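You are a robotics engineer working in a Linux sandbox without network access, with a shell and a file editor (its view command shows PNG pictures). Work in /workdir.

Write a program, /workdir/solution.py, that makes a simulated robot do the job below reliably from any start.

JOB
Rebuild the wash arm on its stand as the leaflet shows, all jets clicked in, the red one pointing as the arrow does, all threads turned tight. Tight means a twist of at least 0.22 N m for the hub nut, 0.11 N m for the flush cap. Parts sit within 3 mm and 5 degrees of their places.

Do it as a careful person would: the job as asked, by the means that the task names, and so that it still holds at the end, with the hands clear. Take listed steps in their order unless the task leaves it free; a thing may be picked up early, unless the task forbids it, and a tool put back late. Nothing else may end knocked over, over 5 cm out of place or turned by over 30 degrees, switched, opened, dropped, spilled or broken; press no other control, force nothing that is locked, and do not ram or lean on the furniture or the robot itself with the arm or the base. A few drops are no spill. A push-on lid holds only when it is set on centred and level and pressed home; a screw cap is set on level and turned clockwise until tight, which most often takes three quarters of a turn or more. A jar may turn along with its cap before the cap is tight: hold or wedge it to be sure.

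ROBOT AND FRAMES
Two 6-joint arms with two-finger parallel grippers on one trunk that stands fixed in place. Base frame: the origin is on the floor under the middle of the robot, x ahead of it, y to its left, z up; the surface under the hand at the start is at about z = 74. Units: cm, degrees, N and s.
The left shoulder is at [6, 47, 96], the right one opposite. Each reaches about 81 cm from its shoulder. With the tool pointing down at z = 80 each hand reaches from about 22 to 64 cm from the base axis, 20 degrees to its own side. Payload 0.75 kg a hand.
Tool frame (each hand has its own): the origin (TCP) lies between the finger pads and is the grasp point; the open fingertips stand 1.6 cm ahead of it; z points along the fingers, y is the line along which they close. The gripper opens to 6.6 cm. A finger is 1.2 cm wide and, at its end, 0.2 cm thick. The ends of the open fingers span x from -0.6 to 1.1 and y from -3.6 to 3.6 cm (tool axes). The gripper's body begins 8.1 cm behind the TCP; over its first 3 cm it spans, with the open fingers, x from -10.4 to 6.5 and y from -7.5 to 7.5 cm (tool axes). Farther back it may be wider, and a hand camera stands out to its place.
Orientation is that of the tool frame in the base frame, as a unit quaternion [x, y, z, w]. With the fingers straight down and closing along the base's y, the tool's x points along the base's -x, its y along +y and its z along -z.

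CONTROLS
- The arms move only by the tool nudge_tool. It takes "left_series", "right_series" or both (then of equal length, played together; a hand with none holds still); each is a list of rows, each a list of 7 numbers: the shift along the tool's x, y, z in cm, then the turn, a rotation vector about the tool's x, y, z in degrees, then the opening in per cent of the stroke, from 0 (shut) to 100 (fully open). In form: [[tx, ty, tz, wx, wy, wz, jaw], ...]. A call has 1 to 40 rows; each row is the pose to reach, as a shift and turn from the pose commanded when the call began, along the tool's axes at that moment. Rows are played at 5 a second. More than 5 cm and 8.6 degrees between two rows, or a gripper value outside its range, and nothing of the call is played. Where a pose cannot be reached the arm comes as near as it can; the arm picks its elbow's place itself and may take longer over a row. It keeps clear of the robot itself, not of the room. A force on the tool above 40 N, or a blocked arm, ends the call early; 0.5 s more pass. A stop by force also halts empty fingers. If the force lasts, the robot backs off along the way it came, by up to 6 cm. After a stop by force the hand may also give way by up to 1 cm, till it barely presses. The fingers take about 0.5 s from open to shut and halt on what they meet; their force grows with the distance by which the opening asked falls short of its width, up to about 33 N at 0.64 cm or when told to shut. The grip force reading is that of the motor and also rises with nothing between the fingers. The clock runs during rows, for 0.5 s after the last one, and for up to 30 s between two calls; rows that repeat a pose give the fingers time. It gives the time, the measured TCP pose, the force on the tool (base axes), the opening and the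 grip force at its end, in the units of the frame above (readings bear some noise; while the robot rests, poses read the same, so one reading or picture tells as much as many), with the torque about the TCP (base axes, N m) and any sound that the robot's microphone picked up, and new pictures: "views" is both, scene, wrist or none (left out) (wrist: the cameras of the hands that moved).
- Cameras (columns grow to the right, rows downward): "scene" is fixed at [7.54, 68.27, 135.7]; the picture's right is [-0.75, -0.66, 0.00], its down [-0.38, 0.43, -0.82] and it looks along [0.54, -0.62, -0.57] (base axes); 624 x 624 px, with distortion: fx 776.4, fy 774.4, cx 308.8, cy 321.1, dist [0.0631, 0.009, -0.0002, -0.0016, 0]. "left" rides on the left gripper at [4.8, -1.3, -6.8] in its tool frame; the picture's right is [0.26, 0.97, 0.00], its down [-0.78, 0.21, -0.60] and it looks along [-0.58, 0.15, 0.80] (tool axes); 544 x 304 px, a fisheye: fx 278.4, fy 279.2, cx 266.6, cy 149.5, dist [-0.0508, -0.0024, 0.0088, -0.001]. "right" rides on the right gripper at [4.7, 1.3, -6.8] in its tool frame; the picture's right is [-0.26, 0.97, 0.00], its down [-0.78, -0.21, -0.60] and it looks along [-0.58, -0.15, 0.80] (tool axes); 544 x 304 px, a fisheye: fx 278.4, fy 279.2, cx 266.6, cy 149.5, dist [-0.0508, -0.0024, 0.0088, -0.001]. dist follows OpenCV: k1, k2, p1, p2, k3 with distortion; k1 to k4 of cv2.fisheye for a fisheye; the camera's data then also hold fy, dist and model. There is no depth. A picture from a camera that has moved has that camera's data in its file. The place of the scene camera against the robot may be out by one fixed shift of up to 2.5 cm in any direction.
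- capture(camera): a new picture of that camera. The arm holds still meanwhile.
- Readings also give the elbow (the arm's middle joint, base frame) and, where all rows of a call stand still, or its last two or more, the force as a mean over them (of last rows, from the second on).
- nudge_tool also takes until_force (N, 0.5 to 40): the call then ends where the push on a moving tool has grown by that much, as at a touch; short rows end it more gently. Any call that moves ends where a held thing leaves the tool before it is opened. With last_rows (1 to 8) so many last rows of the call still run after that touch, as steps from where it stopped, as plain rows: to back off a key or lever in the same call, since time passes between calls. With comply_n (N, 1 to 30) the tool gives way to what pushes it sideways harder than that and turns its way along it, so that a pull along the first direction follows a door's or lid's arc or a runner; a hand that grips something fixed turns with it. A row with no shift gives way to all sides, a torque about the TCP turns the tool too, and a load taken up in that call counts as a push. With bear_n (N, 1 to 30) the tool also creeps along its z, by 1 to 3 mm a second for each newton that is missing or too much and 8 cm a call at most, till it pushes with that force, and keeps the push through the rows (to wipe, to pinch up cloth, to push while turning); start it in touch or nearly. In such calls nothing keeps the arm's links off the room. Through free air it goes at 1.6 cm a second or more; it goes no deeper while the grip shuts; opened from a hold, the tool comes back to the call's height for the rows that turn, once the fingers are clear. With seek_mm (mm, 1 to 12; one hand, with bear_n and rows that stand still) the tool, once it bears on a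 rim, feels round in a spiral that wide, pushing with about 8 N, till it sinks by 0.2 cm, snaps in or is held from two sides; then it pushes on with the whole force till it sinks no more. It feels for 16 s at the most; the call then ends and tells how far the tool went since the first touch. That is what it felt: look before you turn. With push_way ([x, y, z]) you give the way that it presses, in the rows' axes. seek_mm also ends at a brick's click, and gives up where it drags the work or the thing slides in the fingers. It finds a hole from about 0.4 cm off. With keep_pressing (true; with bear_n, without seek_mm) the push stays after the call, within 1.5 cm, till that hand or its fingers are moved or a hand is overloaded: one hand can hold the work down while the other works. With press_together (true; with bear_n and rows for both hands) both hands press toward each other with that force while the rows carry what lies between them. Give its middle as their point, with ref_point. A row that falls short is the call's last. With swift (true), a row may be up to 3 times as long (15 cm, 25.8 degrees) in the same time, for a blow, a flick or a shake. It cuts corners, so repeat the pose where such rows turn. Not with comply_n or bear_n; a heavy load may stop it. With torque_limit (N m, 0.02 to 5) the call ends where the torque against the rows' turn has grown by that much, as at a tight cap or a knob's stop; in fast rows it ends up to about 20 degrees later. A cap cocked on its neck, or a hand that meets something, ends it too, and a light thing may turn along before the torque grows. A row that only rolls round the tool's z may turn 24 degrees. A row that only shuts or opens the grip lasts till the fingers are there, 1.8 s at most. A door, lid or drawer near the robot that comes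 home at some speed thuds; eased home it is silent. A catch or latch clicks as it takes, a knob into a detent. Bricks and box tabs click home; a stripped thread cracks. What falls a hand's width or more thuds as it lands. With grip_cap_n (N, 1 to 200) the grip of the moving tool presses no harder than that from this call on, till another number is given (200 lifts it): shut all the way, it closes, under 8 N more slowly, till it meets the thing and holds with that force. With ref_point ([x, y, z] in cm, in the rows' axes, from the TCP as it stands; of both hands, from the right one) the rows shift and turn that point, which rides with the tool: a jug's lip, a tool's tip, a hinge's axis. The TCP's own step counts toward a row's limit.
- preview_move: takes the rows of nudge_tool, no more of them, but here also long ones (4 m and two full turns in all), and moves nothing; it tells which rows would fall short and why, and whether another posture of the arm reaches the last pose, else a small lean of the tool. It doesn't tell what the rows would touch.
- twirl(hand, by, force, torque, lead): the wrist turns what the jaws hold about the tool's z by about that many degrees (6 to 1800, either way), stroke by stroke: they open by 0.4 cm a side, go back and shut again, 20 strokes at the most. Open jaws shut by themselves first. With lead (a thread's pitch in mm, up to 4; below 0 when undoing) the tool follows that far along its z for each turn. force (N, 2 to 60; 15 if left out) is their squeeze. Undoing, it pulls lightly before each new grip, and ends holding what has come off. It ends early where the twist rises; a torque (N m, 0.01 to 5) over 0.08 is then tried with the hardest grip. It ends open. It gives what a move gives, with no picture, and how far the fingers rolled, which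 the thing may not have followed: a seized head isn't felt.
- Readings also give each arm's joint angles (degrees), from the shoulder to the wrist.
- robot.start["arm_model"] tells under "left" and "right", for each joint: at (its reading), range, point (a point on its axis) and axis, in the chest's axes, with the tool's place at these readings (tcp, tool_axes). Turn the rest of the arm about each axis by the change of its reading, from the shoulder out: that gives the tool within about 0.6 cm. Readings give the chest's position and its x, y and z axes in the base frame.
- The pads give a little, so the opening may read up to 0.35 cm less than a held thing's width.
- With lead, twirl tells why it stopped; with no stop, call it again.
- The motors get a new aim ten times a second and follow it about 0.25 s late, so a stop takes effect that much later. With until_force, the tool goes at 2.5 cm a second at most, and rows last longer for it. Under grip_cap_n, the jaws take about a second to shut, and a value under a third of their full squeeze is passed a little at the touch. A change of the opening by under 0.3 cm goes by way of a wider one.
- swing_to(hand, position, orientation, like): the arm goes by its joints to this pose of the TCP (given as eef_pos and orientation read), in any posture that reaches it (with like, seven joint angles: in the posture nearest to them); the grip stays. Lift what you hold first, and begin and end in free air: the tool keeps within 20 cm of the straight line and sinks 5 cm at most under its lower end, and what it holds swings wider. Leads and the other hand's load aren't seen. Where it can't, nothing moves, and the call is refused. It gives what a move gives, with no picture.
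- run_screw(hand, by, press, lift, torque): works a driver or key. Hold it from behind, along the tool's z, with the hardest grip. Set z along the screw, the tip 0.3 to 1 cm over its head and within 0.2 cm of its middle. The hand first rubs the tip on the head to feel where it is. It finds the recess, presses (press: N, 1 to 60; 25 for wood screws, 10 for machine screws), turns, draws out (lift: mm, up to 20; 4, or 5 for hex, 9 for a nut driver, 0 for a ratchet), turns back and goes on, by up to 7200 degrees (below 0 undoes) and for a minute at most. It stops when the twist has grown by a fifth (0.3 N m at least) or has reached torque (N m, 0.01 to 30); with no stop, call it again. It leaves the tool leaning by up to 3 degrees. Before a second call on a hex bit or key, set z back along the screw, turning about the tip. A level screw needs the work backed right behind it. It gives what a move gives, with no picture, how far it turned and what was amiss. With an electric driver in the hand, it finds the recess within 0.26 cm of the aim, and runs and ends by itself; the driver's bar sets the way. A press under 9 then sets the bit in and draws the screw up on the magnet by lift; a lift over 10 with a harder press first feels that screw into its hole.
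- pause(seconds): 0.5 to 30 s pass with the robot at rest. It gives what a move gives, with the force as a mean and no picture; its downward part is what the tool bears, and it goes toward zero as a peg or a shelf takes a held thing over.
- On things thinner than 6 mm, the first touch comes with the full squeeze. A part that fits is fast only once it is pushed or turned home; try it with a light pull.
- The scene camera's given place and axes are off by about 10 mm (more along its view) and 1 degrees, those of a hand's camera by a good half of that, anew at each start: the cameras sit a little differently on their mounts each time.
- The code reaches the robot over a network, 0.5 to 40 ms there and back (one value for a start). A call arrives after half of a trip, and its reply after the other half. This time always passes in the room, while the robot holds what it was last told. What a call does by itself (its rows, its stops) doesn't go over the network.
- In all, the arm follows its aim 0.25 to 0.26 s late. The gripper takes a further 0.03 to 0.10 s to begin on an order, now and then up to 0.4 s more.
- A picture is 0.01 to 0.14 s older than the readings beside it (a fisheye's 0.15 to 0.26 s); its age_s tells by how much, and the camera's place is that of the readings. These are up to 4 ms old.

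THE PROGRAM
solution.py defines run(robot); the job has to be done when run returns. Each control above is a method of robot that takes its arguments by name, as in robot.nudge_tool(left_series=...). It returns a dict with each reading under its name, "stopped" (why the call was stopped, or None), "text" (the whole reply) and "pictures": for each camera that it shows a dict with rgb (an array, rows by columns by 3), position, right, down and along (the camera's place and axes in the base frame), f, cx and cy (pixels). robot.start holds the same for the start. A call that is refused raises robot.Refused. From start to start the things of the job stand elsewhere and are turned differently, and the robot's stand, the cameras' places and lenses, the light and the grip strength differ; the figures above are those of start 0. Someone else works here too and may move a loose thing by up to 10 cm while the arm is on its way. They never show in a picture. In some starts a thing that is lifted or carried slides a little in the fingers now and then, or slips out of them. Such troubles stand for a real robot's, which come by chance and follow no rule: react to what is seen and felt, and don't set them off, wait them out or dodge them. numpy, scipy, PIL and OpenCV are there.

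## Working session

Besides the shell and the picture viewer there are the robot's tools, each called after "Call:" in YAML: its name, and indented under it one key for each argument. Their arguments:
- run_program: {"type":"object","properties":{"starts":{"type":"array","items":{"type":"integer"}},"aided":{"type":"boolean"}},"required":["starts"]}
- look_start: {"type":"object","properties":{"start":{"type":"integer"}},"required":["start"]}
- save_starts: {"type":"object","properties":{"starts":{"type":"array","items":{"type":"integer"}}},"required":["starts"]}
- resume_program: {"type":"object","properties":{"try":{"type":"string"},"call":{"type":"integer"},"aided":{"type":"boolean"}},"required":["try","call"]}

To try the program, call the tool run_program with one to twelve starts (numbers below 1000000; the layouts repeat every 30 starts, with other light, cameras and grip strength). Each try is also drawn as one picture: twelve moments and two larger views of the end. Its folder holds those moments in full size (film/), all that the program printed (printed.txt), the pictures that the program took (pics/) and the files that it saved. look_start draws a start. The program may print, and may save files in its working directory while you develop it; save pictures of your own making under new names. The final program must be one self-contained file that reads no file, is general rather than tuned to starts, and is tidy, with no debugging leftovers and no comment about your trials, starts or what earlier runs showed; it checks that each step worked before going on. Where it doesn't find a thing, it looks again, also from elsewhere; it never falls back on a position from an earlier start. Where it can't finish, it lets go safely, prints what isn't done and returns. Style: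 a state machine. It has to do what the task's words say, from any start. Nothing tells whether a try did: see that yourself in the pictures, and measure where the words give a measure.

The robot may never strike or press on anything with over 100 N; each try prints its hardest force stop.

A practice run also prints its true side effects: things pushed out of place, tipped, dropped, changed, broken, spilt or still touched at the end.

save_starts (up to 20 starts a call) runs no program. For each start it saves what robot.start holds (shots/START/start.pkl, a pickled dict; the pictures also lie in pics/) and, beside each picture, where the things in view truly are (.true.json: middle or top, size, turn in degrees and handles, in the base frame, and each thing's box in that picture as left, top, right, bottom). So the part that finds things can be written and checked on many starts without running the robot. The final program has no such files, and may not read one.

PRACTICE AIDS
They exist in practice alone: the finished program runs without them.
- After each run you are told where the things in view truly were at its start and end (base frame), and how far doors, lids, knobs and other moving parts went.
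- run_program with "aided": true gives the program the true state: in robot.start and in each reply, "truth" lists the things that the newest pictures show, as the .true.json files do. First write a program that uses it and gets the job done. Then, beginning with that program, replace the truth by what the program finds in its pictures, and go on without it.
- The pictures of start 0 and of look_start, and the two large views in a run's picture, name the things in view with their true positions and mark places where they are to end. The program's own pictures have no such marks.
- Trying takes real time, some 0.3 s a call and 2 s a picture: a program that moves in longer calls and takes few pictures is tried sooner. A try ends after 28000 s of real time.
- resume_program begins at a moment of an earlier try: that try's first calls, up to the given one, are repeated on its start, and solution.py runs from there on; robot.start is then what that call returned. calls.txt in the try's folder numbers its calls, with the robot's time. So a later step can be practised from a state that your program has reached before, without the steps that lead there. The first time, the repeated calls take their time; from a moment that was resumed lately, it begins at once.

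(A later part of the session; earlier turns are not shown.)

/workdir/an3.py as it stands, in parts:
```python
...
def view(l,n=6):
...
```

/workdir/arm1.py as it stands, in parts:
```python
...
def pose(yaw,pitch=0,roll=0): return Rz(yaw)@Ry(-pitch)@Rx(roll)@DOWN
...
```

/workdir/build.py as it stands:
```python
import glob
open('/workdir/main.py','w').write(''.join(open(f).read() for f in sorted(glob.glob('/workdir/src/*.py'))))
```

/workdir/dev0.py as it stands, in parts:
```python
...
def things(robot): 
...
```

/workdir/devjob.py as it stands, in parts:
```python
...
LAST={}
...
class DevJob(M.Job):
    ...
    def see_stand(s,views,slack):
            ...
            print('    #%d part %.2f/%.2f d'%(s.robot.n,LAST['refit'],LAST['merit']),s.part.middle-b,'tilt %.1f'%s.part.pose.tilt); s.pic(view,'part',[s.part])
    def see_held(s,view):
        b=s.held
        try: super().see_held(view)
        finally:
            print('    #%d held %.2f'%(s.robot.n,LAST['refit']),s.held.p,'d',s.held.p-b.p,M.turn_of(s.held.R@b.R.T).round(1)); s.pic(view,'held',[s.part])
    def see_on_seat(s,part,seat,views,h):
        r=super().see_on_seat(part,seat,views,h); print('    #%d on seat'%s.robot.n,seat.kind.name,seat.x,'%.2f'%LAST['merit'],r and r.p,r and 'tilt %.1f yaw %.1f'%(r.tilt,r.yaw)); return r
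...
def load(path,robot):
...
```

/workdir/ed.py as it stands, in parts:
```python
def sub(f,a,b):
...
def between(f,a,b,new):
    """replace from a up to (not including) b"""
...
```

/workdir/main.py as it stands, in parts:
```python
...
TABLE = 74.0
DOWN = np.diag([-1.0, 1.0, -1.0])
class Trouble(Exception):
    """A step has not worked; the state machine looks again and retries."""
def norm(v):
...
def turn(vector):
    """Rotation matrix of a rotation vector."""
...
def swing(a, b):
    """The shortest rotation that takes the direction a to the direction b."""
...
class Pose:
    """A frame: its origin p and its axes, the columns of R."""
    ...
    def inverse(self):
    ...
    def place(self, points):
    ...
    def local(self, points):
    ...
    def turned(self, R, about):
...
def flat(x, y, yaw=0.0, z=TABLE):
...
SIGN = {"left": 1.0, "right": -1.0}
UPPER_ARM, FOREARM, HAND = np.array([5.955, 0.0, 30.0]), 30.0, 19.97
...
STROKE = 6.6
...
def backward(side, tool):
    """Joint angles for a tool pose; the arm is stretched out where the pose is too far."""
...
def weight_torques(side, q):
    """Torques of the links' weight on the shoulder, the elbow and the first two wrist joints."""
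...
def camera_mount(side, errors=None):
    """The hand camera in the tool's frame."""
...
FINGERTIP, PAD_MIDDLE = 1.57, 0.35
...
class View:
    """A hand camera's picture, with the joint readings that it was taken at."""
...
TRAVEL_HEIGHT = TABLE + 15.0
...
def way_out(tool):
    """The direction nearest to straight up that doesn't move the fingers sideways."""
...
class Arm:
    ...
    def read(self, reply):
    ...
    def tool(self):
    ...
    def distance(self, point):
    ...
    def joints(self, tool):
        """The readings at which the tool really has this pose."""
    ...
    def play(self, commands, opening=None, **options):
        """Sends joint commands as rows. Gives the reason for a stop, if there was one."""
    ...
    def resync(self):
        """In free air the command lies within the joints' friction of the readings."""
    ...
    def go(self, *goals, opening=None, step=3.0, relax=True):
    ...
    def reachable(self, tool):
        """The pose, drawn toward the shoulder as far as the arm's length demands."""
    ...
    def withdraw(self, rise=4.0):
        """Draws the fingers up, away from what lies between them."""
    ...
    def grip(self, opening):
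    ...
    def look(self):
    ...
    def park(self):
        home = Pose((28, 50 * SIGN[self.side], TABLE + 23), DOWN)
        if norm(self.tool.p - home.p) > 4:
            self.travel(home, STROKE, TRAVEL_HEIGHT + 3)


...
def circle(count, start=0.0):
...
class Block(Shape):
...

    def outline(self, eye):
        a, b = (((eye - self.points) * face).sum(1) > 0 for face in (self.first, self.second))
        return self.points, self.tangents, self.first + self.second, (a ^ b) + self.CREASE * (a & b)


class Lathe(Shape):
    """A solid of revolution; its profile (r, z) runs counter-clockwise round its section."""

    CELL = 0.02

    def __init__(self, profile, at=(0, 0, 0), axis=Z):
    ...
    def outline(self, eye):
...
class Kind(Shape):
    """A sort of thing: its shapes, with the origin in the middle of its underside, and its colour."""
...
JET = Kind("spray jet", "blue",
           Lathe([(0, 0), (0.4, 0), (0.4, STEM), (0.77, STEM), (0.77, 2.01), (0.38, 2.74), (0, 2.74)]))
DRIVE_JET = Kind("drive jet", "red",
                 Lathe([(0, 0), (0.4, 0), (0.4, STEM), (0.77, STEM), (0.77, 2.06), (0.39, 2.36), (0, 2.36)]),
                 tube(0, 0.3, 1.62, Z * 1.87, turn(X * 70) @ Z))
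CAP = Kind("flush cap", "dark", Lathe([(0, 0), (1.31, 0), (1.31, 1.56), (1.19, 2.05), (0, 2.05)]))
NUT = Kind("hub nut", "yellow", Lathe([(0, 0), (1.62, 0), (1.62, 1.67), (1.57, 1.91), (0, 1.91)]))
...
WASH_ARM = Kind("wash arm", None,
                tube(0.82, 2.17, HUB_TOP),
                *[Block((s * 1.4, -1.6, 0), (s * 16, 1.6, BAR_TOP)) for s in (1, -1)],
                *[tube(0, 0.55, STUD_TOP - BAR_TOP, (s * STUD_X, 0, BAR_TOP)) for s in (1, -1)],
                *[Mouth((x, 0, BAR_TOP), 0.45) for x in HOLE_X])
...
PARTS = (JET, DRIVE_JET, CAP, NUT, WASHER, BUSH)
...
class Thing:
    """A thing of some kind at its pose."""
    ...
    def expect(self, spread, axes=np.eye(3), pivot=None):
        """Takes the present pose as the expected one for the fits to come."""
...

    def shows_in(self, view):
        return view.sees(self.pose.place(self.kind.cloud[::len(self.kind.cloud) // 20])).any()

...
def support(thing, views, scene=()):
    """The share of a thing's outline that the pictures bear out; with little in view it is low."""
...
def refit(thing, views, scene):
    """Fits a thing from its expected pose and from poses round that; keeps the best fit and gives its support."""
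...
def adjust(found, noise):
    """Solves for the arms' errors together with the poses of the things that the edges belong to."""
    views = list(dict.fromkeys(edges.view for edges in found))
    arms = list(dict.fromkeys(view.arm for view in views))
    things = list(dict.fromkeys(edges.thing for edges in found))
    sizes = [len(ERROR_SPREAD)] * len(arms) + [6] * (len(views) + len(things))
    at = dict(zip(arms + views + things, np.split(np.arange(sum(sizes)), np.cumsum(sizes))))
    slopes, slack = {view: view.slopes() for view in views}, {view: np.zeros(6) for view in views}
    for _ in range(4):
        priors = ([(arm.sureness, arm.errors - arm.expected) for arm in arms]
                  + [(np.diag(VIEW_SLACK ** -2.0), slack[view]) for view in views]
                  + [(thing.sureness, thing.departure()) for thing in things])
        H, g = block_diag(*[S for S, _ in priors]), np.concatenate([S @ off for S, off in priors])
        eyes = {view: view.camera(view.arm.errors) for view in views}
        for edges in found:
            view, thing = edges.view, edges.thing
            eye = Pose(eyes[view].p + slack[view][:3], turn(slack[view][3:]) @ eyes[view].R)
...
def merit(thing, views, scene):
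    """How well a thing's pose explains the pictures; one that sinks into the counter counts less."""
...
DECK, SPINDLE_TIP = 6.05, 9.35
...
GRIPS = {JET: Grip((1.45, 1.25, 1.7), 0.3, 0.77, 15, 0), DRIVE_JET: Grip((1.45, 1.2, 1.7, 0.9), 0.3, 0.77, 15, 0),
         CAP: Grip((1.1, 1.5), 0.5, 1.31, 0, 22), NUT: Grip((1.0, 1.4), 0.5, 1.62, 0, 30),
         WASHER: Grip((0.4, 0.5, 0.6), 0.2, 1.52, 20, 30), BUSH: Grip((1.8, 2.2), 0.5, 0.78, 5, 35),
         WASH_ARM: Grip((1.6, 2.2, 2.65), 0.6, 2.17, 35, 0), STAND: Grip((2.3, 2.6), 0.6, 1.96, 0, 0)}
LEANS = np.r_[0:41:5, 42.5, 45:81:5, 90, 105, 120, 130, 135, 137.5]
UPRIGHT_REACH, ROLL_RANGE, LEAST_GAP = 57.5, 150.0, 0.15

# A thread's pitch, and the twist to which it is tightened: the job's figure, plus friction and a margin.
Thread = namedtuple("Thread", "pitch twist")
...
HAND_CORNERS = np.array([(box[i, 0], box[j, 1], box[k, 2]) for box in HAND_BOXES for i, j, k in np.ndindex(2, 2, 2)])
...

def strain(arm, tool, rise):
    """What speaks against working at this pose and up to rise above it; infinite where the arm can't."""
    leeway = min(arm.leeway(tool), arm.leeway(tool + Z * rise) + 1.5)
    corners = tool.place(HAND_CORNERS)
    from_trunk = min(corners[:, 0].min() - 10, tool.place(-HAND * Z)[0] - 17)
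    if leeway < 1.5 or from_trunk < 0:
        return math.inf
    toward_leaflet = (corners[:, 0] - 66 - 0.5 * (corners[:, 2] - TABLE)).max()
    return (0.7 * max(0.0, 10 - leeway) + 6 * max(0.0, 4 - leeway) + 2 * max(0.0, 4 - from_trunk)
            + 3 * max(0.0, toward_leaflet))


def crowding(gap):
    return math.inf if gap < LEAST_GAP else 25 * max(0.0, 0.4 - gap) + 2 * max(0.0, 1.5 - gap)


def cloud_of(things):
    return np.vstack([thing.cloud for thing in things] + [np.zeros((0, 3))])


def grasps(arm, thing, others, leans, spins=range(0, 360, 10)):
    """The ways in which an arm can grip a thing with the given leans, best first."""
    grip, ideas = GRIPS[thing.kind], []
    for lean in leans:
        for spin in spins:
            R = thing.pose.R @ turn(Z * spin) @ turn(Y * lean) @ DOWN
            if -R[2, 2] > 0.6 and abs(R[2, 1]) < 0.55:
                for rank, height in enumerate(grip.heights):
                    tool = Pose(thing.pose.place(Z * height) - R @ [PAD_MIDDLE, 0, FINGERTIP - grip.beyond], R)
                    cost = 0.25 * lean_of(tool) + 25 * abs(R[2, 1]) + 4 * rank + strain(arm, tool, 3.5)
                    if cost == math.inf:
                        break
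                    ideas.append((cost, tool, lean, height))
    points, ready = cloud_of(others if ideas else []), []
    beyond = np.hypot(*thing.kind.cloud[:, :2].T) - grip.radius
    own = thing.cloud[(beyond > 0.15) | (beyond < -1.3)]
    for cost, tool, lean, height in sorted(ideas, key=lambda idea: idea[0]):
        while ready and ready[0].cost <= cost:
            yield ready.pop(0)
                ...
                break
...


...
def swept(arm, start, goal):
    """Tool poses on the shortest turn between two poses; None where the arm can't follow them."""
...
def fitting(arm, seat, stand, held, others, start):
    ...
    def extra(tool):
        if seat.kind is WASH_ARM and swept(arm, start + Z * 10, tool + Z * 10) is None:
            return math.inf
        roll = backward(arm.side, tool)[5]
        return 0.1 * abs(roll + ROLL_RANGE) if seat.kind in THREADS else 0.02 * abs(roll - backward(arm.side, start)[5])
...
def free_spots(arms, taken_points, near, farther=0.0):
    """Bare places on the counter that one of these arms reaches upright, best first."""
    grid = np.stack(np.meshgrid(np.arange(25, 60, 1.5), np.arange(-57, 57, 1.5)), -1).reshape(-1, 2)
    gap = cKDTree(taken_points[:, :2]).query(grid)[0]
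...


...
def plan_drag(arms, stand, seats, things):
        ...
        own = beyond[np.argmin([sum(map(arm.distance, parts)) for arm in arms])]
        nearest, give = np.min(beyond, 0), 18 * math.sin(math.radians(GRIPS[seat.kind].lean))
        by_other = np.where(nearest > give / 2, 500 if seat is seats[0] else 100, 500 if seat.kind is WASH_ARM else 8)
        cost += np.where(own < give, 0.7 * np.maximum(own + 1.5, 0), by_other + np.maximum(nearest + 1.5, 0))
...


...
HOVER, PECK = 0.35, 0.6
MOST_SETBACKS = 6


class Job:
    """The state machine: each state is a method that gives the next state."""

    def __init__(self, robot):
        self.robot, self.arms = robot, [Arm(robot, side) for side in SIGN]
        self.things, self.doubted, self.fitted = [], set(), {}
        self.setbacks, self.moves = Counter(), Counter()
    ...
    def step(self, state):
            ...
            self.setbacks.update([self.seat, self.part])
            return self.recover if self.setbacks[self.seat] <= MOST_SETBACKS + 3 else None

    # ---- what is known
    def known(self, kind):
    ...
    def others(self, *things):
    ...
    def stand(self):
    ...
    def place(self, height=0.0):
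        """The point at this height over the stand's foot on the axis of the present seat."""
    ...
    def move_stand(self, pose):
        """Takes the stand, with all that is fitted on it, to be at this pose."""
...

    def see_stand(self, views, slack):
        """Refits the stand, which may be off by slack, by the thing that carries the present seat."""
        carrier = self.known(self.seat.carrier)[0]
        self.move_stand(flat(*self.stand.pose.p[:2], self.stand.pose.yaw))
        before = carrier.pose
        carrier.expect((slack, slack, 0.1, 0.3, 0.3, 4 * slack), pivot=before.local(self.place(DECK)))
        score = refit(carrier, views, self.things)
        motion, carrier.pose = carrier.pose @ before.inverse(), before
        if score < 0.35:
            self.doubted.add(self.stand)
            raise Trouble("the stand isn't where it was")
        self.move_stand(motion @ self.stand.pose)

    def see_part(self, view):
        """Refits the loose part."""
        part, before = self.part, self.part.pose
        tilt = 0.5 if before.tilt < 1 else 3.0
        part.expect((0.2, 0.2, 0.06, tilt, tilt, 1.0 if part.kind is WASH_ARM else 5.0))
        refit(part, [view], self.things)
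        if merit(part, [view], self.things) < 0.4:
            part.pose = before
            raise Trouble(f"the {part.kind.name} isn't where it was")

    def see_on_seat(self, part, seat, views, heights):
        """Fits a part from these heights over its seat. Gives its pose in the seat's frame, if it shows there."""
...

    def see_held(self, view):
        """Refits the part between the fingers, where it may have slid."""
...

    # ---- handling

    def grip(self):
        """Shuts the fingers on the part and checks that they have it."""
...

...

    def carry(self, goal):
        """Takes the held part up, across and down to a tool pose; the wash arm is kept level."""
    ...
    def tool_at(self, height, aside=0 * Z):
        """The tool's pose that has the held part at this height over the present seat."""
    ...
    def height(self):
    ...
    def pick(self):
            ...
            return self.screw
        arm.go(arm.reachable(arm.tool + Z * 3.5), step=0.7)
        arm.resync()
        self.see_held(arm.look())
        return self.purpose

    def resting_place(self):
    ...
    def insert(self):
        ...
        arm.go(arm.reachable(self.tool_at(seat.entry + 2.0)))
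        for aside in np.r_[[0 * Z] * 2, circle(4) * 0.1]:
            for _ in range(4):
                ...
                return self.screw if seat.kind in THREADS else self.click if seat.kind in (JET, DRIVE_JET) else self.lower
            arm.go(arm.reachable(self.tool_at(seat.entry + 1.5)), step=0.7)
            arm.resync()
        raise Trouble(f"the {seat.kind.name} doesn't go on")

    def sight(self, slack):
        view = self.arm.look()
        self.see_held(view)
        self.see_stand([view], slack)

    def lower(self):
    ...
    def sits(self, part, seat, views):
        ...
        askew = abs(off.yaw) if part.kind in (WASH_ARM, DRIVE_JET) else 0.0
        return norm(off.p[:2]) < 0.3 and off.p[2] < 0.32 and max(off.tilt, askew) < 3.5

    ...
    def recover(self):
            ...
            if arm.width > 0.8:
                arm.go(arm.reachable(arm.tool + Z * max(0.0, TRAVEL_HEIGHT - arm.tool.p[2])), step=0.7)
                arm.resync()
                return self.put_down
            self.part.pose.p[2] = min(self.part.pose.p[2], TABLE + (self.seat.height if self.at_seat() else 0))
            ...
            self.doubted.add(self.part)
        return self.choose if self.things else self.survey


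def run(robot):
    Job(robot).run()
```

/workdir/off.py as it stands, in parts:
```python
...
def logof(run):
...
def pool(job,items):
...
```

```bash
cd /workdir && cp -r src src_bak_0300 && cat > e1.py <<'EOF'
from ed import *
# composite carrier
sub('e', '''    def shows_in(self, view):''', '''    def outline(self, eye):
        points, tangents, outward, weights = self.kind.outline(self.pose.local(eye))
        return self.pose.place(points), tangents @ self.pose.R.T, outward @ self.pose.R.T, weights

    def bearing(self, things):
        """This thing and those that it bears, as one."""
        borne = [Thing(thing.kind, self.pose.inverse() @ thing.pose) for thing in things]
        return Thing(Kind(self.kind.name, None, *self.kind.shapes, *borne), self.pose)

    def shows_in(self, view):''')
between('h', '    def see_stand(self, views, slack):', '    def see_on_seat', '''    def see_stand(self, views, slack):
        """Refits the stand, which may be off by slack, by the thing that carries the present seat."""
        self.move_stand(flat(*self.stand.pose.p[:2], self.stand.pose.yaw))
        carrier = self.known(self.seat.carrier)[0]
        borne = [part for seat, part in self.fitted.items()
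                 if carrier.kind is WASH_ARM and seat.kind in (NUT, CAP, JET) and seat is not self.seat]
        whole = carrier.bearing(borne)
        whole.expect((slack, slack, 0.1, 0.3, 0.3, 4 * slack), pivot=whole.pose.local(self.place(DECK)))
        if refit(whole, views, self.others(carrier, *borne)) < 0.35:
            self.doubted.add(self.stand)
            raise Trouble("the stand isn't where it was")
        self.move_stand(whole.pose @ carrier.pose.inverse() @ self.stand.pose)

    def see_part(self, view):
        """Refits the loose part."""
        part, before = self.part, self.part.pose
        level, tilt = (0.005, 0.5) if before.tilt < 1 and part.kind in PARTS else (0.06, 3.0)
        part.expect((0.2, 0.2, level, tilt, tilt, 1.0 if part.kind is WASH_ARM else 5.0))
        refit(part, [view], self.things)
        if merit(part, [view], self.things) < 0.4:
            part.pose = before
            raise Trouble(f"the {part.kind.name} isn't where it was")

''')
between('h', '    def see_held(self, view):', '    # ---- handling', '''    def see_held(self, view, shifts=CARRIED):
        """Refits the part between the fingers; gives whether it shows there."""
        part, across, up = self.part, view.tool.R[:, 1], way_out(view.tool)
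        usual = (*(SLIPPED[:3] if part.kind is WASH_ARM else shifts), 1.0, 4.0, 3.0 if part.kind in (DRIVE_JET, WASH_ARM) else 1.0)
        fits = []
        for spread in (usual, SLIPPED):
            part.pose = view.tool @ self.held
            part.expect(spread, np.c_[np.cross(across, up), across, up], self.held.local([PAD_MIDDLE, 0, FINGERTIP - 0.5]))
            fits.append((refit(part, [view], ()) - 0.1 * len(fits), part.pose))
            if fits[0][0] > 0.5:
                break
        score, part.pose = max(fits, key=lambda result: result[0])
        if score > 0.25:
            self.held = view.tool.inverse() @ part.pose
        return score > 0.25

''')
sub('h', '''MOST_SETBACKS = 6
''', '''MOST_SETBACKS = 6

# How far a held part may be from where it is thought to be: along the pads, across them and upward, and its turns.
# A small part's size tells its distance poorly, so that follows from its height when gripped, and is then kept.
GRIPPED, CARRIED, SLIPPED = (0.2, 0.03, 0.002), (0.002, 0.03, 0.2), (0.25, 0.04, 0.25, 2.0, 10.0, 8.0)

# Where a part that doesn't enter is tried next: away from the arm's shoulder, and to the side.
ASIDES = [(0, 0), (0, 0), (-0.15, 0), (-0.1, 0.15), (-0.1, -0.15), (0.15, 0), (-0.27, 0)]
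''')
EOF
python3 e1.py && python3 build.py && cat > t27.py <<'EOF'
# like t24, but from the pick on
import sys,re,glob,pickle,numpy as np, main as M, devjob as DJ, io, contextlib
from off import logof, pool
np.set_printoptions(precision=2,suppress=True,linewidth=200)
def spans(run):
    S=[(int(m[1]),m[2]) for m in re.finditer(r'^\[(\d+) t=\S+\] (\w+)',open(f'runs/{run}/out.txt').read(),re.M)]
    return [(run,p[0],a[0],b[0],b[1]) for p,a,b in zip(S,S[1:],S[2:]) if a[1]=='insert' and p[1]=='pick']
LOG={}
def job(x):
    run,p,a,b,nxt=x
    if run not in LOG: LOG.clear(); LOG[run]=logof(run)
    L=LOG[run]; first=min(int(l.split()[0]) for l in open(f'runs/{run}/snap/index'))
    J,name=DJ.load(f'runs/{run}/snap/{p}.pkl',None); arm=J.arm=J.grasp.arm; P=[]; sc=[]; hs=[]; part=J.part
    if len(sys.argv)>1 and J.seat.kind.name not in sys.argv[1]: return ''
    J2,_=DJ.load(f'runs/{run}/snap/{a}.pkl',None); J.held=None
    for i,(n,k,r) in enumerate(L[p-first+1:b-first+1]):
        if n=='capture':
            v=M.View(arm,r['pictures'][arm.side])
            try:
                if J.held is None: M.Job.see_part(J,v)
                elif p+1+i<=a: M.Job.see_held(J,v,M.GRIPPED); hs.append(DJ.LAST['refit'])
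                else:
                    M.Job.see_held(J,v); hs.append(DJ.LAST['refit']); M.Job.see_stand(J,[v],0.15 if P else 0.6)
                    P.append(J.place(J.seat.entry)); sc.append(DJ.LAST['refit'])
            except M.Trouble as e: print(e)
        else:
            arm.read(r)
            if J.held is None and n=='nudge_tool' and k.get(arm.side+'_series') and k[arm.side+'_series'][-1][6]==0:
                held = arm.tool.inverse() @ part.pose
                point = held.place(M.Z * M.GRIPS[part.kind].heights[0])
                J.held = held.turned(M.swing(held.R[:, 2], held.R[:, 2] * [1, 0, 1] / M.norm(held.R[::2, 2])), point) + -point * M.Y
    P=np.array(P); at=arm.tool.place(J.held.p); ref=at
    d=(P-ref)@arm.tool.R*[1,1,0]+np.outer(P[:,2]-74-J.seat.entry,M.Z)
    return '%s %d %s %.1f n%d %s first'%(run[-2:],a,J.seat.kind.name,J.seat.x,len(P),nxt)+f' {d[0]} mean {d[1:].mean(0)} sd {d[1:].std(0)} score %.2f held %.2f dh {J.held.p-J2.held.p} h %.2f'%(min(sc),min(hs),J.height()-J.seat.entry)
pool(job,[s for r in ('026_start61','026_start88') for s in spans(r)])
EOF
export OMP_NUM_THREADS=1 OPENBLAS_NUM_THREADS=1; time python3 t27.py
```

```text
multiprocessing.pool.RemoteTraceback: 
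"""
Traceback (most recent call last):
  File "/workdir/t27.py", line 33, in job
    d=(P-ref)@arm.tool.R*[1,1,0]+np.outer(P[:,2]-74-J.seat.entry,M.Z)
       ~^~~~
ValueError: operands could not be broadcast together with shapes (0,) (3,) 
"""

The above exception was the direct cause of the following exception:

Traceback (most recent call last):
  File "/workdir/t27.py", line 35, in <module>
    pool(job,[s for r in ('026_start61','026_start88') for s in spans(r)])
    ~~~~^^^^^^^^^^^^^^^^^^^^^^^^^^^^^^^^^^^^^^^^^^^^^^^^^^^^^^^^^^^^^^^^^^
  File "/workdir/off.py", line 48, in pool
    for o in p.imap(job,items): print(o,flush=True)
             ~~~~~~^^^^^^^^^^^
ValueError: operands could not be broadcast together with shapes (0,) (3,) 

real	0m0.710s
user	0m0.581s
sys	0m0.206s
```

```bash
cd /workdir && sed -i 's/^    P=np.array(P); at=/    if not P: return ""\n    P=np.array(P); at=/' t27.py; export OMP_NUM_THREADS=1 OPENBLAS_NUM_THREADS=1; time python3 t27.py | grep .; time python3 t24.py | grep . | tail -0
```

```text
61 232 wash arm 0.0 n5 lower first [-52.39   0.03   0.08] mean [-52.4    0.04   0.08] sd [0.01 0.02 0.01] score 0.46 held 0.00 dh [52.38  0.   -3.15] h 1.31multiprocessing.pool.RemoteTraceback: 
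"""
Traceback (most recent call last):
  File "/workdir/t27.py", line 18, in job
    v=M.View(arm,r['pictures'][arm.side])
                 ~~~~~~~~~~~~~^^^^^^^^^^
KeyError: 'left'
"""

The above exception was the direct cause of the following exception:

Traceback (most recent call last):
  File "/workdir/t27.py", line 36, in <module>
    pool(job,[s for r in ('026_start61','026_start88') for s in spans(r)])
    ~~~~^^^^^^^^^^^^^^^^^^^^^^^^^^^^^^^^^^^^^^^^^^^^^^^^^^^^^^^^^^^^^^^^^^
  File "/workdir/off.py", line 48, in pool
    for o in p.imap(job,items): print(o,flush=True)
             ~~~~~~^^^^^^^^^^^
KeyError: 'left'

real	0m1.319s
user	0m1.995s
sys	0m0.190s

real	0m20.905s
user	0m39.724s
sys	0m0.281s
```

```bash
cd /workdir && python3 - <<'EOF'
from ed import *
sub('t27.py',"arm=J.arm=J.grasp.arm; P=[]; sc=[]; hs=[]; part=J.part","J2,_=DJ.load(f'runs/{run}/snap/{a}.pkl',None); arm=J.arm=J.arms[J2.arms.index(J2.arm)]; P=[]; sc=[]; hs=[]; part=J.part=J.things[J2.things.index(J2.part)]; J.seat=J2.seat")
sub('t27.py',"    J2,_=DJ.load(f'runs/{run}/snap/{a}.pkl',None); J.held=None","    J.held=None\n    if J.seat.kind is M.WASH_ARM: J.move_stand(J2.stand.pose)")
EOF
export OMP_NUM_THREADS=1 OPENBLAS_NUM_THREADS=1; time python3 t27.py | grep .
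```

```text
61 153 bearing bush 0.0 n3 lower first [-0.04 -0.04  0.07] mean [-0.05 -0.04  0.11] sd [0.   0.01 0.  ] score 0.68 held 0.49 dh [ 0.02  0.   -0.08] h -0.65
61 190 wash arm 0.0 n4 lower first [-0.14 -0.12  0.08] mean [-0.15 -0.1   0.03] sd [0.02 0.01 0.04] score 0.51 held 0.46 dh [-0.01 -0.02  0.  ] h -1.00
61 232 thrust washer 0.0 n5 lower first [-0.01  0.02  0.09] mean [-0.03  0.03  0.08] sd [0.01 0.01 0.01] score 0.58 held 0.56 dh [0.01 0.01 0.  ] h -0.39
61 329 hub nut 0.0 n2 screw first [-0.24 -0.03  0.1 ] mean [-0.21 -0.03  0.11] sd [0. 0. 0.] score 0.61 held 0.50 dh [ 0.09  0.01 -0.08] h -0.32
61 426 flush cap -14.3 n2 screw first [ 0.01 -0.    0.04] mean [-0.01 -0.    0.06] sd [0. 0. 0.] score 0.62 held 0.61 dh [-0.01 -0.01  0.12] h -0.54
61 527 flush cap 14.3 n3 screw first [ 0.04 -0.06  0.11] mean [ 0.01 -0.04  0.04] sd [0.   0.03 0.05] score 0.55 held 0.52 dh [-0.08  0.05  0.09] h -0.51
61 580 spray jet -10.5 n5 click first [-0.24 -0.03 -0.02] mean [-0.24 -0.02  0.05] sd [0.01 0.01 0.01] score 0.58 held 0.43 dh [0.08 0.07 0.12] h -0.71
61 626 spray jet -7.5 n12 click first [-0.11  0.14  0.07] mean [-0.08  0.12  0.  ] sd [0.01 0.01 0.02] score 0.61 held 0.48 dh [-0.01  0.02 -0.01] h -0.63
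61 717 spray jet -4.5 n2 click first [-0.01  0.06 -0.  ] mean [-0.04  0.05 -0.03] sd [0. 0. 0.] score 0.59 held 0.41 dh [ 0.03 -0.02  0.22] h -0.88
61 789 spray jet 4.5 n2 click first [ 0.01  0.02 -0.02] mean [0.14 0.01 0.05] sd [0. 0. 0.] score 0.52 held 0.51 dh [-0.01  0.    0.09] h -0.66
61 874 spray jet 7.5 n14 click first [-0.17  0.06  0.  ] mean [-0.13  0.08 -0.03] sd [0.01 0.01 0.01] score 0.55 held 0.52 dh [ 0.17  0.02 -0.  ] h -0.60
61 979 drive jet 10.5 n2 click first [-0.22  0.01 -0.02] mean [-0.17 -0.01  0.  ] sd [0. 0. 0.] score 0.59 held 0.54 dh [ 0.08  0.03 -0.14] h -0.38
88 170 bearing bush 0.0 n2 lower first [-0.18 -0.03 -0.11] mean [-0.16 -0.04  0.05] sd [0. 0. 0.] score 0.55 held 0.48 dh [-0.   -0.01  0.06] h -0.73
88 199 wash arm 0.0 n3 lower first [-0.09 -0.04  0.06] mean [-0.07 -0.06  0.03] sd [0.   0.04 0.01] score 0.54 held 0.52 dh [-0.04 -0.02  0.05] h -0.64
88 240 thrust washer 0.0 n3 lower first [-0.01 -0.05  0.07] mean [-0.01 -0.07  0.08] sd [0.01 0.01 0.01] score 0.56 held 0.54 dh [-0.04  0.01  0.09] h -0.81
88 275 hub nut 0.0 n2 screw first [ 0.32 -0.07  0.08] mean [ 0.13 -0.03  0.08] sd [0. 0. 0.] score 0.64 held 0.46 dh [-0.11  0.02  0.17] h -0.66
88 355 flush cap -14.3 n2 screw first [-0.01  0.02 -0.09] mean [-0.02  0.06 -0.11] sd [0. 0. 0.] score 0.50 held 0.62 dh [-0.01  0.    0.03] h -0.55
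88 402 flush cap 14.3 n2 screw first [0.05 0.07 0.02] mean [0.04 0.08 0.  ] sd [0. 0. 0.] score 0.71 held 0.52 dh [-0.1  -0.04  0.13] h -0.79
88 601 spray jet -10.5 n3 click first [-0.07 -0.02  0.03] mean [-0.08 -0.01  0.02] sd [0.01 0.01 0.01] score 0.61 held 0.51 dh [-0.07 -0.01  0.23] h -0.94
88 636 spray jet -7.5 n5 click first [-0.11  0.15  0.07] mean [-0.18  0.08  0.05] sd [0.01 0.01 0.02] score 0.55 held 0.50 dh [ 0.08  0.03 -0.05] h -0.62
88 691 spray jet -4.5 n19 recover first [ 0.07 -0.07 -0.1 ] mean [ 0.03 -0.03 -0.06] sd [0.02 0.02 0.03] score 0.47 held 0.51 dh [ 0.09 -0.05 -0.09] h 1.04
88 830 spray jet -4.5 n8 click first [-0.08  0.   -0.1 ] mean [-0.1   0.03 -0.08] sd [0.02 0.02 0.02] score 0.57 held 0.53 dh [-0.04 -0.06  0.15] h -0.66
88 894 spray jet 4.5 n2 click first [-0.05  0.02  0.12] mean [-0.07  0.07  0.03] sd [0. 0. 0.] score 0.57 held 0.51 dh [-0.03 -0.    0.21] h -0.82
88 951 spray jet 7.5 n6 click first [-0.24  0.05  0.02] mean [-0.21  0.02 -0.01] sd [0.02 0.01 0.02] score 0.45 held 0.51 dh [-0.02 -0.01  0.14] h -0.83
real	0m21.817s
user	0m41.900s
sys	0m0.281s
```

```bash
cd /workdir && cat > e2.py <<'EOF'
from ed import *
between('h', '    def see_held(self, view, shifts=CARRIED):', '    # ---- handling', '''    def see_held(self, view, shifts=CARRIED):
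        """Refits the part between the fingers; gives whether it shows there."""
        part, across, up = self.part, view.tool.R[:, 1], way_out(view.tool)
        if part.kind is WASH_ARM:
            shifts = (0.2, 0.03, 0.12)
        fits = []
        for spread, doubt in (((*shifts, 1.0, 4.0, 3.0 if part.kind in (DRIVE_JET, WASH_ARM) else 1.0), 0), (SLIPPED, 0.1)):
            part.pose = view.tool @ self.held
            part.expect(spread, np.c_[np.cross(across, up), across, up], self.held.local([PAD_MIDDLE, 0, FINGERTIP - 0.5]))
            fits.append((refit(part, [view], self.things) - doubt, part.pose))
        score, pose = max(fits, key=lambda result: result[0])
        if score > 0.25:
            self.held = view.tool.inverse() @ pose
        part.pose = view.tool @ self.held
        return score > 0.25

''')
sub('h', '''        arm.go(arm.reachable(arm.tool + Z * 3.5), step=0.7)
        arm.resync()
        self.see_held(arm.look())
        return self.purpose
''', '''        self.see_held(arm.look(), GRIPPED)
        self.lift(3.5)
        self.check_held(arm.look())
        return self.purpose
''')
sub('h', '''    def carry(self, goal):''', '''    def lift(self, rise):
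        """Lifts the held part. Far out the shoulder can't raise the wash arm, so that is drawn nearer first."""
        arm, start = self.arm, self.arm.tool
        inward, drawn = -turn(Z * arm.bearing(start.p))[:, 0], 0.0
        if self.part.kind is WASH_ARM:
            for drawn in np.arange(0, 6.1, 1.5):
                arm.go(arm.reachable(start + Z * 1.2 + inward * drawn), step=0.8, relax=False)
                if arm.tool.p[2] > start.p[2] + 0.6:
                    break
            drawn += min(2.5, 5 * overload(arm, arm.tool) + drawn)
        arm.go(arm.reachable(start + Z * rise + inward * drawn), step=0.7)
        arm.resync()

    def check_held(self, view):
        if not self.see_held(view):
            raise Trouble(f"the {self.part.kind.name} doesn't show between the fingers")

    def carry(self, goal):''')
sub('h', '''        view = self.arm.look()
        self.see_held(view)
        self.see_stand([view], slack)
''', '''        view = self.arm.look()
        self.check_held(view)
        self.see_stand([view], slack)
''')
between('h', '        for aside in np.r_[[0 * Z] * 2, circle(4) * 0.1]:', '            for _ in range(4):', '''        for away, aside in ASIDES:
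            aside = turn(Z * arm.bearing(self.place())) @ [away, aside, 0]
''')
sub('h', '''            arm.go(arm.reachable(self.tool_at(seat.entry + 1.5)), step=0.7)
            arm.resync()
        raise''', '''            self.feel_depth()
            arm.go(arm.reachable(self.tool_at(seat.entry + 1.5)), step=0.7)
            arm.resync()
        raise''')
sub('h', '''    def sight(self, slack):''', '''    def feel_depth(self):
        """A part that meets its seat too early is farther from the camera than it seemed."""
        ray = self.held.p - camera_mount(self.arm.side, self.arm.errors).p
        early = np.clip(self.height() - self.seat.entry, 0, 0.3)
        if self.seat.kind is not WASH_ARM:
            self.held = self.held + ray * early / max(-self.arm.tool.R[2] @ ray, 0.5 * norm(ray))

    def sight(self, slack):''')
sub('h', 'return norm(off.p[:2]) < 0.3 and', 'return norm(off.p[:2]) < 0.5 and')
sub('h', '''                arm.go(arm.reachable(arm.tool + Z * max(0.0, TRAVEL_HEIGHT - arm.tool.p[2])), step=0.7)
                arm.resync()
                return self.put_down''', '''                self.lift(max(1.2, TRAVEL_HEIGHT - arm.tool.p[2]))
                return self.put_down''')
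sub('h', '''            return self.recover if self.setbacks[self.seat] <= MOST_SETBACKS + 3 else None
''', '''            if self.setbacks[self.seat] <= MOST_SETBACKS + 3:
                return self.recover
            return None if state == self.give_up else self.give_up
''')
sub('h', '''        return self.choose if self.things else self.survey
''', '''        return self.choose if self.things else self.survey

    def give_up(self):
        """Lowers what is still held till it touches, lets go and draws the hand back."""
        arm = self.arm
        if self.held is not None:
            arm.play([arm.joints(arm.tool + Z * (TABLE - (arm.tool @ self.held).p[2]))], until_force=12)
        arm.grip(min(STROKE, arm.width + 1.5))
        arm.withdraw(6.0)
''')
sub('c', 'Pose((28, 50 * SIGN[self.side], TABLE + 23), DOWN)', 'Pose((29, 46 * SIGN[self.side], TABLE + 23), DOWN)')
between('g', 'def strain(arm, tool, rise):', 'def crowding', '''def strain(arm, tool, rise):
    """What speaks against working at this pose and up to rise above it; infinite where the arm can't."""
    leeway = min(arm.leeway(tool), arm.leeway(tool + Z * rise) + 1.5)
    corners, palm = tool.place(HAND_CORNERS), tool.place([-2, 0, -8])
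    from_trunk = min(corners[:, 0].min() - 10, tool.place(-HAND * Z)[0] - 17,
                     math.hypot(max(0.0, palm[0] - 9), max(0.0, palm[2] - 81)) - 15.5)
    if leeway < 1.5 or from_trunk < 0:
        return math.inf
    toward_leaflet = (corners[:, 0] - LEAFLET - 0.5 * (corners[:, 2] - TABLE)).max()
    return (0.7 * max(0.0, 10 - leeway) + 6 * max(0.0, 4 - leeway) + 2 * max(0.0, 4 - from_trunk)
            + 10 * max(0.0, 2 - from_trunk) + 3 * max(0.0, toward_leaflet) + 4 * max(0.0, WALL - corners[:, 1].min()))


def overload(arm, tool):
    """By how many N m the wash arm at this pose is more than the shoulder lifts with ease."""
    return max(0.0, weight_torques(arm.side, backward(arm.side, tool))[0] + 0.03 * arm.distance(tool.p) - 10.9)


''')
sub('g', '''UPRIGHT_REACH, ROLL_RANGE, LEAST_GAP = 57.5, 150.0, 0.15
''', '''UPRIGHT_REACH, ROLL_RANGE, LEAST_GAP = 57.5, 150.0, 0.15
LEAFLET, WALL = 66.0, -58.0     # the hand is best kept short of this x and of this y
''')
sub('g', '''                    if cost == math.inf:
                        break
                    ideas.append((cost, tool, lean, height))''', '''                    if cost == math.inf:
                        break
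                    ideas.append((cost + (12 * overload(arm, tool) if thing.kind is WASH_ARM else 0), tool, lean, height))''')
sub('g', '''        if seat.kind is WASH_ARM and swept(arm, start + Z * 10, tool + Z * 10) is None:
            return math.inf
''', '''        if seat.kind is WASH_ARM:
            return math.inf if swept(arm, start + Z * 10, tool + Z * 10) is None else 25 * overload(arm, tool)
''')
sub('g', 'np.meshgrid(np.arange(25, 60, 1.5), np.arange(-57, 57, 1.5))', 'np.meshgrid(np.arange(28, 60, 1.5), np.arange(-46.5, 52, 1.5))')
sub('g', '''        nearest, give = np.min(beyond, 0), 18 * math.sin(math.radians(GRIPS[seat.kind].lean))
''', '''        nearest, give = np.min(beyond, 0), min(6.5, 18 * math.sin(math.radians(GRIPS[seat.kind].lean)))
        cost += 4 * np.maximum(27.5 - places[:, 0], 0)
''')
EOF
python3 e2.py && python3 build.py && python3 - <<'EOF'
from ed import *
sub('devjob.py','''    def see_held(s,view):
        b=s.held
        try: super().see_held(view)
        finally:
            print('    #%d held %.2f'%(s.robot.n,LAST['refit'])''','''    def see_held(s,view,*a):
        b=s.held
        try: return super().see_held(view,*a)
        finally:
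            print('    #%d held %.2f'%(s.robot.n,M.support(s.part,[view],s.things))''')
EOF
cat t9.py
```

```text
# offline: plan the first steps from stored surveys
from off import *
import time
def job(r):
    A,V,T=loaded(r,'fine'); n=lay(r); J=M.Job.__new__(M.Job); J.__init__(Fake(logof(r)[0][2])); J.arms=list(A.values()); J.things=T; out=['== %d'%n]
    for k in range(60):
        t=time.time()
        try:
            st=J.choose()
            if st==J.review or st==J.search: break
            if st==J.drag:
                J.moves[M.STAND]+=1; J.part=J.fitted.get(M.SEATS[1],J.stand); g,sh=M.plan_haul(J.arms,J.stand,J.part,J.shift,J.others(J.part))
                out.append('drag %s %s'%(sh[:2],g and (g.arm.side[0],int(g.lean),int(g.cost))))
                if g is None: break
                J.move_stand(J.stand.pose+sh); continue
            st=st()
            if st==J.plan_clearing: st=st()
            g=J.grasp; s='%s'%('L' if J.part.pose.tilt>30 else '')+'%s:%s%d c%d'%(J.part.kind.name.split()[0][:2]+J.part.kind.name.split()[1][0],g.arm.side[0],g.lean,g.cost)
            if J.purpose==J.insert:
                tool=M.fitting(g.arm,J.seat,J.stand.pose,g.held,J.others(J.part),g.tool)[1]; J.part.pose=tool@g.held; J.fitted[J.seat]=J.part
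                J.move_stand(J.stand.pose@M.flat(0,0,180*(J.part.kind is M.WASH_ARM and abs(M.wrap(J.part.pose.yaw-J.stand.pose.yaw))>90),0))
            else:
                J.part.pose=M.stowing(g.arm,J.part.kind,g.held,J.spots,J.others(J.part))[1]; up=len(J.spots[0])==2; s+='>'+('up%d'%J.part.pose.tilt if up else 'side')
                if up: J.part.pose=M.flat(*J.part.middle[:2],J.part.pose.yaw)
                elif J.part.kind is M.DRIVE_JET: J.part.pose=M.flat(*J.part.middle[:2],M.heading(J.part.axis))@M.on_counter(M.DRIVE_JET,M.turn(M.Y*90)@M.turn(M.Z*(18 if (J.part.pose.R[:,1]@np.cross(M.Z,J.part.axis))>0 else 162)))
            if s[0]=='L' or time.time()-t>6: out.append(s+(' %.0fs'%(time.time()-t))*(time.time()-t>3))
        except M.Trouble as e: out.append(str(e)); break
    return ' | '.join(out)
import sys
pool(job,[r for r in SURVEYS if len(sys.argv)<2 or str(lay(r)) in sys.argv[1:]])
```

```bash
cd /workdir && ls shots | head -40 | tr '\n' ' '; python3 - <<'EOF'
import json,glob
for f in sorted(glob.glob('shots/7/**/*.true.json',recursive=True))[:3]:
    print(f); d=json.load(open(f)); 
    T=d if isinstance(d,list) else d.get('things',d)
    for t in T:
        if 'leaf' in json.dumps(t): print(t)
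EOF
python3 - <<'EOF'
from ed import *
sub('t9.py',"J.part.pose=tool@g.held;","""J.part.pose=tool@g.held
                if J.part.kind is M.WASH_ARM:
                    E=np.array([(t@g.held).place([[16,1.6,0],[16,-1.6,0],[-16,1.6,0],[-16,-1.6,0]]) for t in M.swept(g.arm,g.tool+10*M.Z,tool+10*M.Z)]); k=np.unravel_index(E[...,0].argmax(),E.shape[:2])
                    out.append('WA %s over %.2f>%.2f ends x %.0f..%.0f(y%.0f)..%.0f minx %.0f miny %.0f'%(s,M.overload(g.arm,g.tool),M.overload(g.arm,tool),E[0,:,0].max(),E[k][0],E[k][1],E[-1,:,0].max(),E[...,0].min(),E[...,1].min()))
               """)
EOF
export OMP_NUM_THREADS=1 OPENBLAS_NUM_THREADS=1; time python3 t9.py
```

```text
0 1 10 11 12 13 14 15 16 17 18 19 2 20 21 22 23 24 25 26 27 28 29 3 4 5 6 7 8 9 shots/7/pics/000_left.true.json
shots/7/pics/000_right.true.json
shots/7/pics/000_scene.true.json
== 1 | drag [-16. -12.] ('l', -20, 6) | WA waa:l10 c5 over 0.00>0.20 ends x 60..60(y25)..53 minx 22 miny -13 | Lflc:r-65 c27>up22 | Lspj:r-45 c9>up0 | Lspj:r-80 c4>side 11s | Lspj:r-50 c11>up0
== 7 | drag [-14.   5.] ('r', 0, 1) | WA waa:l-25 c33 over 0.59>0.00 ends x 66..66(y27)..39 minx 26 miny -18 | Lspj:r-90 c2>side 9s | Lspj:r40 c24>up0
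== 8 | drag [-7.  4.] ('r', 0, 1) | WA waa:l-25 c22 over 0.44>0.00 ends x 61..61(y27)..34 minx 26 miny -20 | Lspj:r-90 c2>side 8s | Lspj:r-50 c11>up0
== 9 | drag [-7.  8.] ('r', 0, 1) | WA waa:l0 c2 over 0.00>0.00 ends x 52..54(y5)..51 minx 21 miny -12 | Lspj:r-70 c11>side 10s | Lspj:r42 c13>up0
== 12 | drag [ -7. -10.] ('r', 5, 3) | WA waa:l-35 c32 over 0.65>0.05 ends x 88..88(y28)..50 minx 18 miny -11 | Lflc:r-105 c9>side 6s | Lflc:l60 c8>up21
== 13 | drag [-16.  -5.] ('l', -20, 9) | WA waa:l-35 c30 over 0.68>0.00 ends x 87..87(y31)..50 minx 30 miny -14 | Ldrj:r130 c19>side 12s | Ldrj:r-50 c29>up0
== 16 | drag [-29.   4.] ('r', -25, 10) | WA waa:l0 c3 over 0.00>0.00 ends x 61..61(y41)..32 minx 24 miny -20 | Lthw:l5 c15 | Lspj:r90 c3>side 9s | Lspj:r42 c13>up0
== 17 | drag [-19.   0.] ('r', -15, 5) | WA waa:l0 c2 over 0.00>0.00 ends x 60..60(y13)..35 minx 24 miny -19 | Lspj:r-42 c17>up0
== 19 | drag [-21.   3.] ('r', -20, 8) | WA waa:l15 c15 over 0.00>0.31 ends x 68..68(y17)..53 minx 22 miny -14 | Lspj:r-90 c2>side 9s | Lspj:r42 c13>up0
== 22 | drag [-18.  10.] ('r', -15, 6) | WA waa:l25 c18 over 0.56>0.00 ends x 81..81(y17)..51 minx 25 miny -11 | Ldrj:r-90 c8>side 15s | Ldrj:r-50 c29>up0
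== 23 | drag [-1.  9.] ('l', 0, 1) | WA waa:l5 c9 over 0.08>0.00 ends x 74..74(y51)..53 minx 21 miny 6 | Lspj:r90 c5>side 8s | Lspj:r-50 c11>up0
== 28 | drag [-24.   5.] ('r', -30, 10) | WA waa:l0 c6 over 0.00>0.00 ends x 65..65(y17)..40 minx 28 miny -17 | Lspj:r-50 c21>up0 | Ldrj:r-80 c30>side 11s | Ldrj:r-50 c29>up0
real	3m50.525s
user	7m28.376s
sys	0m0.355s
```

```bash
cd /workdir
cat solution.py
```

```text
import sys; sys.path.insert(0,'/workdir')
from devjob import run
```

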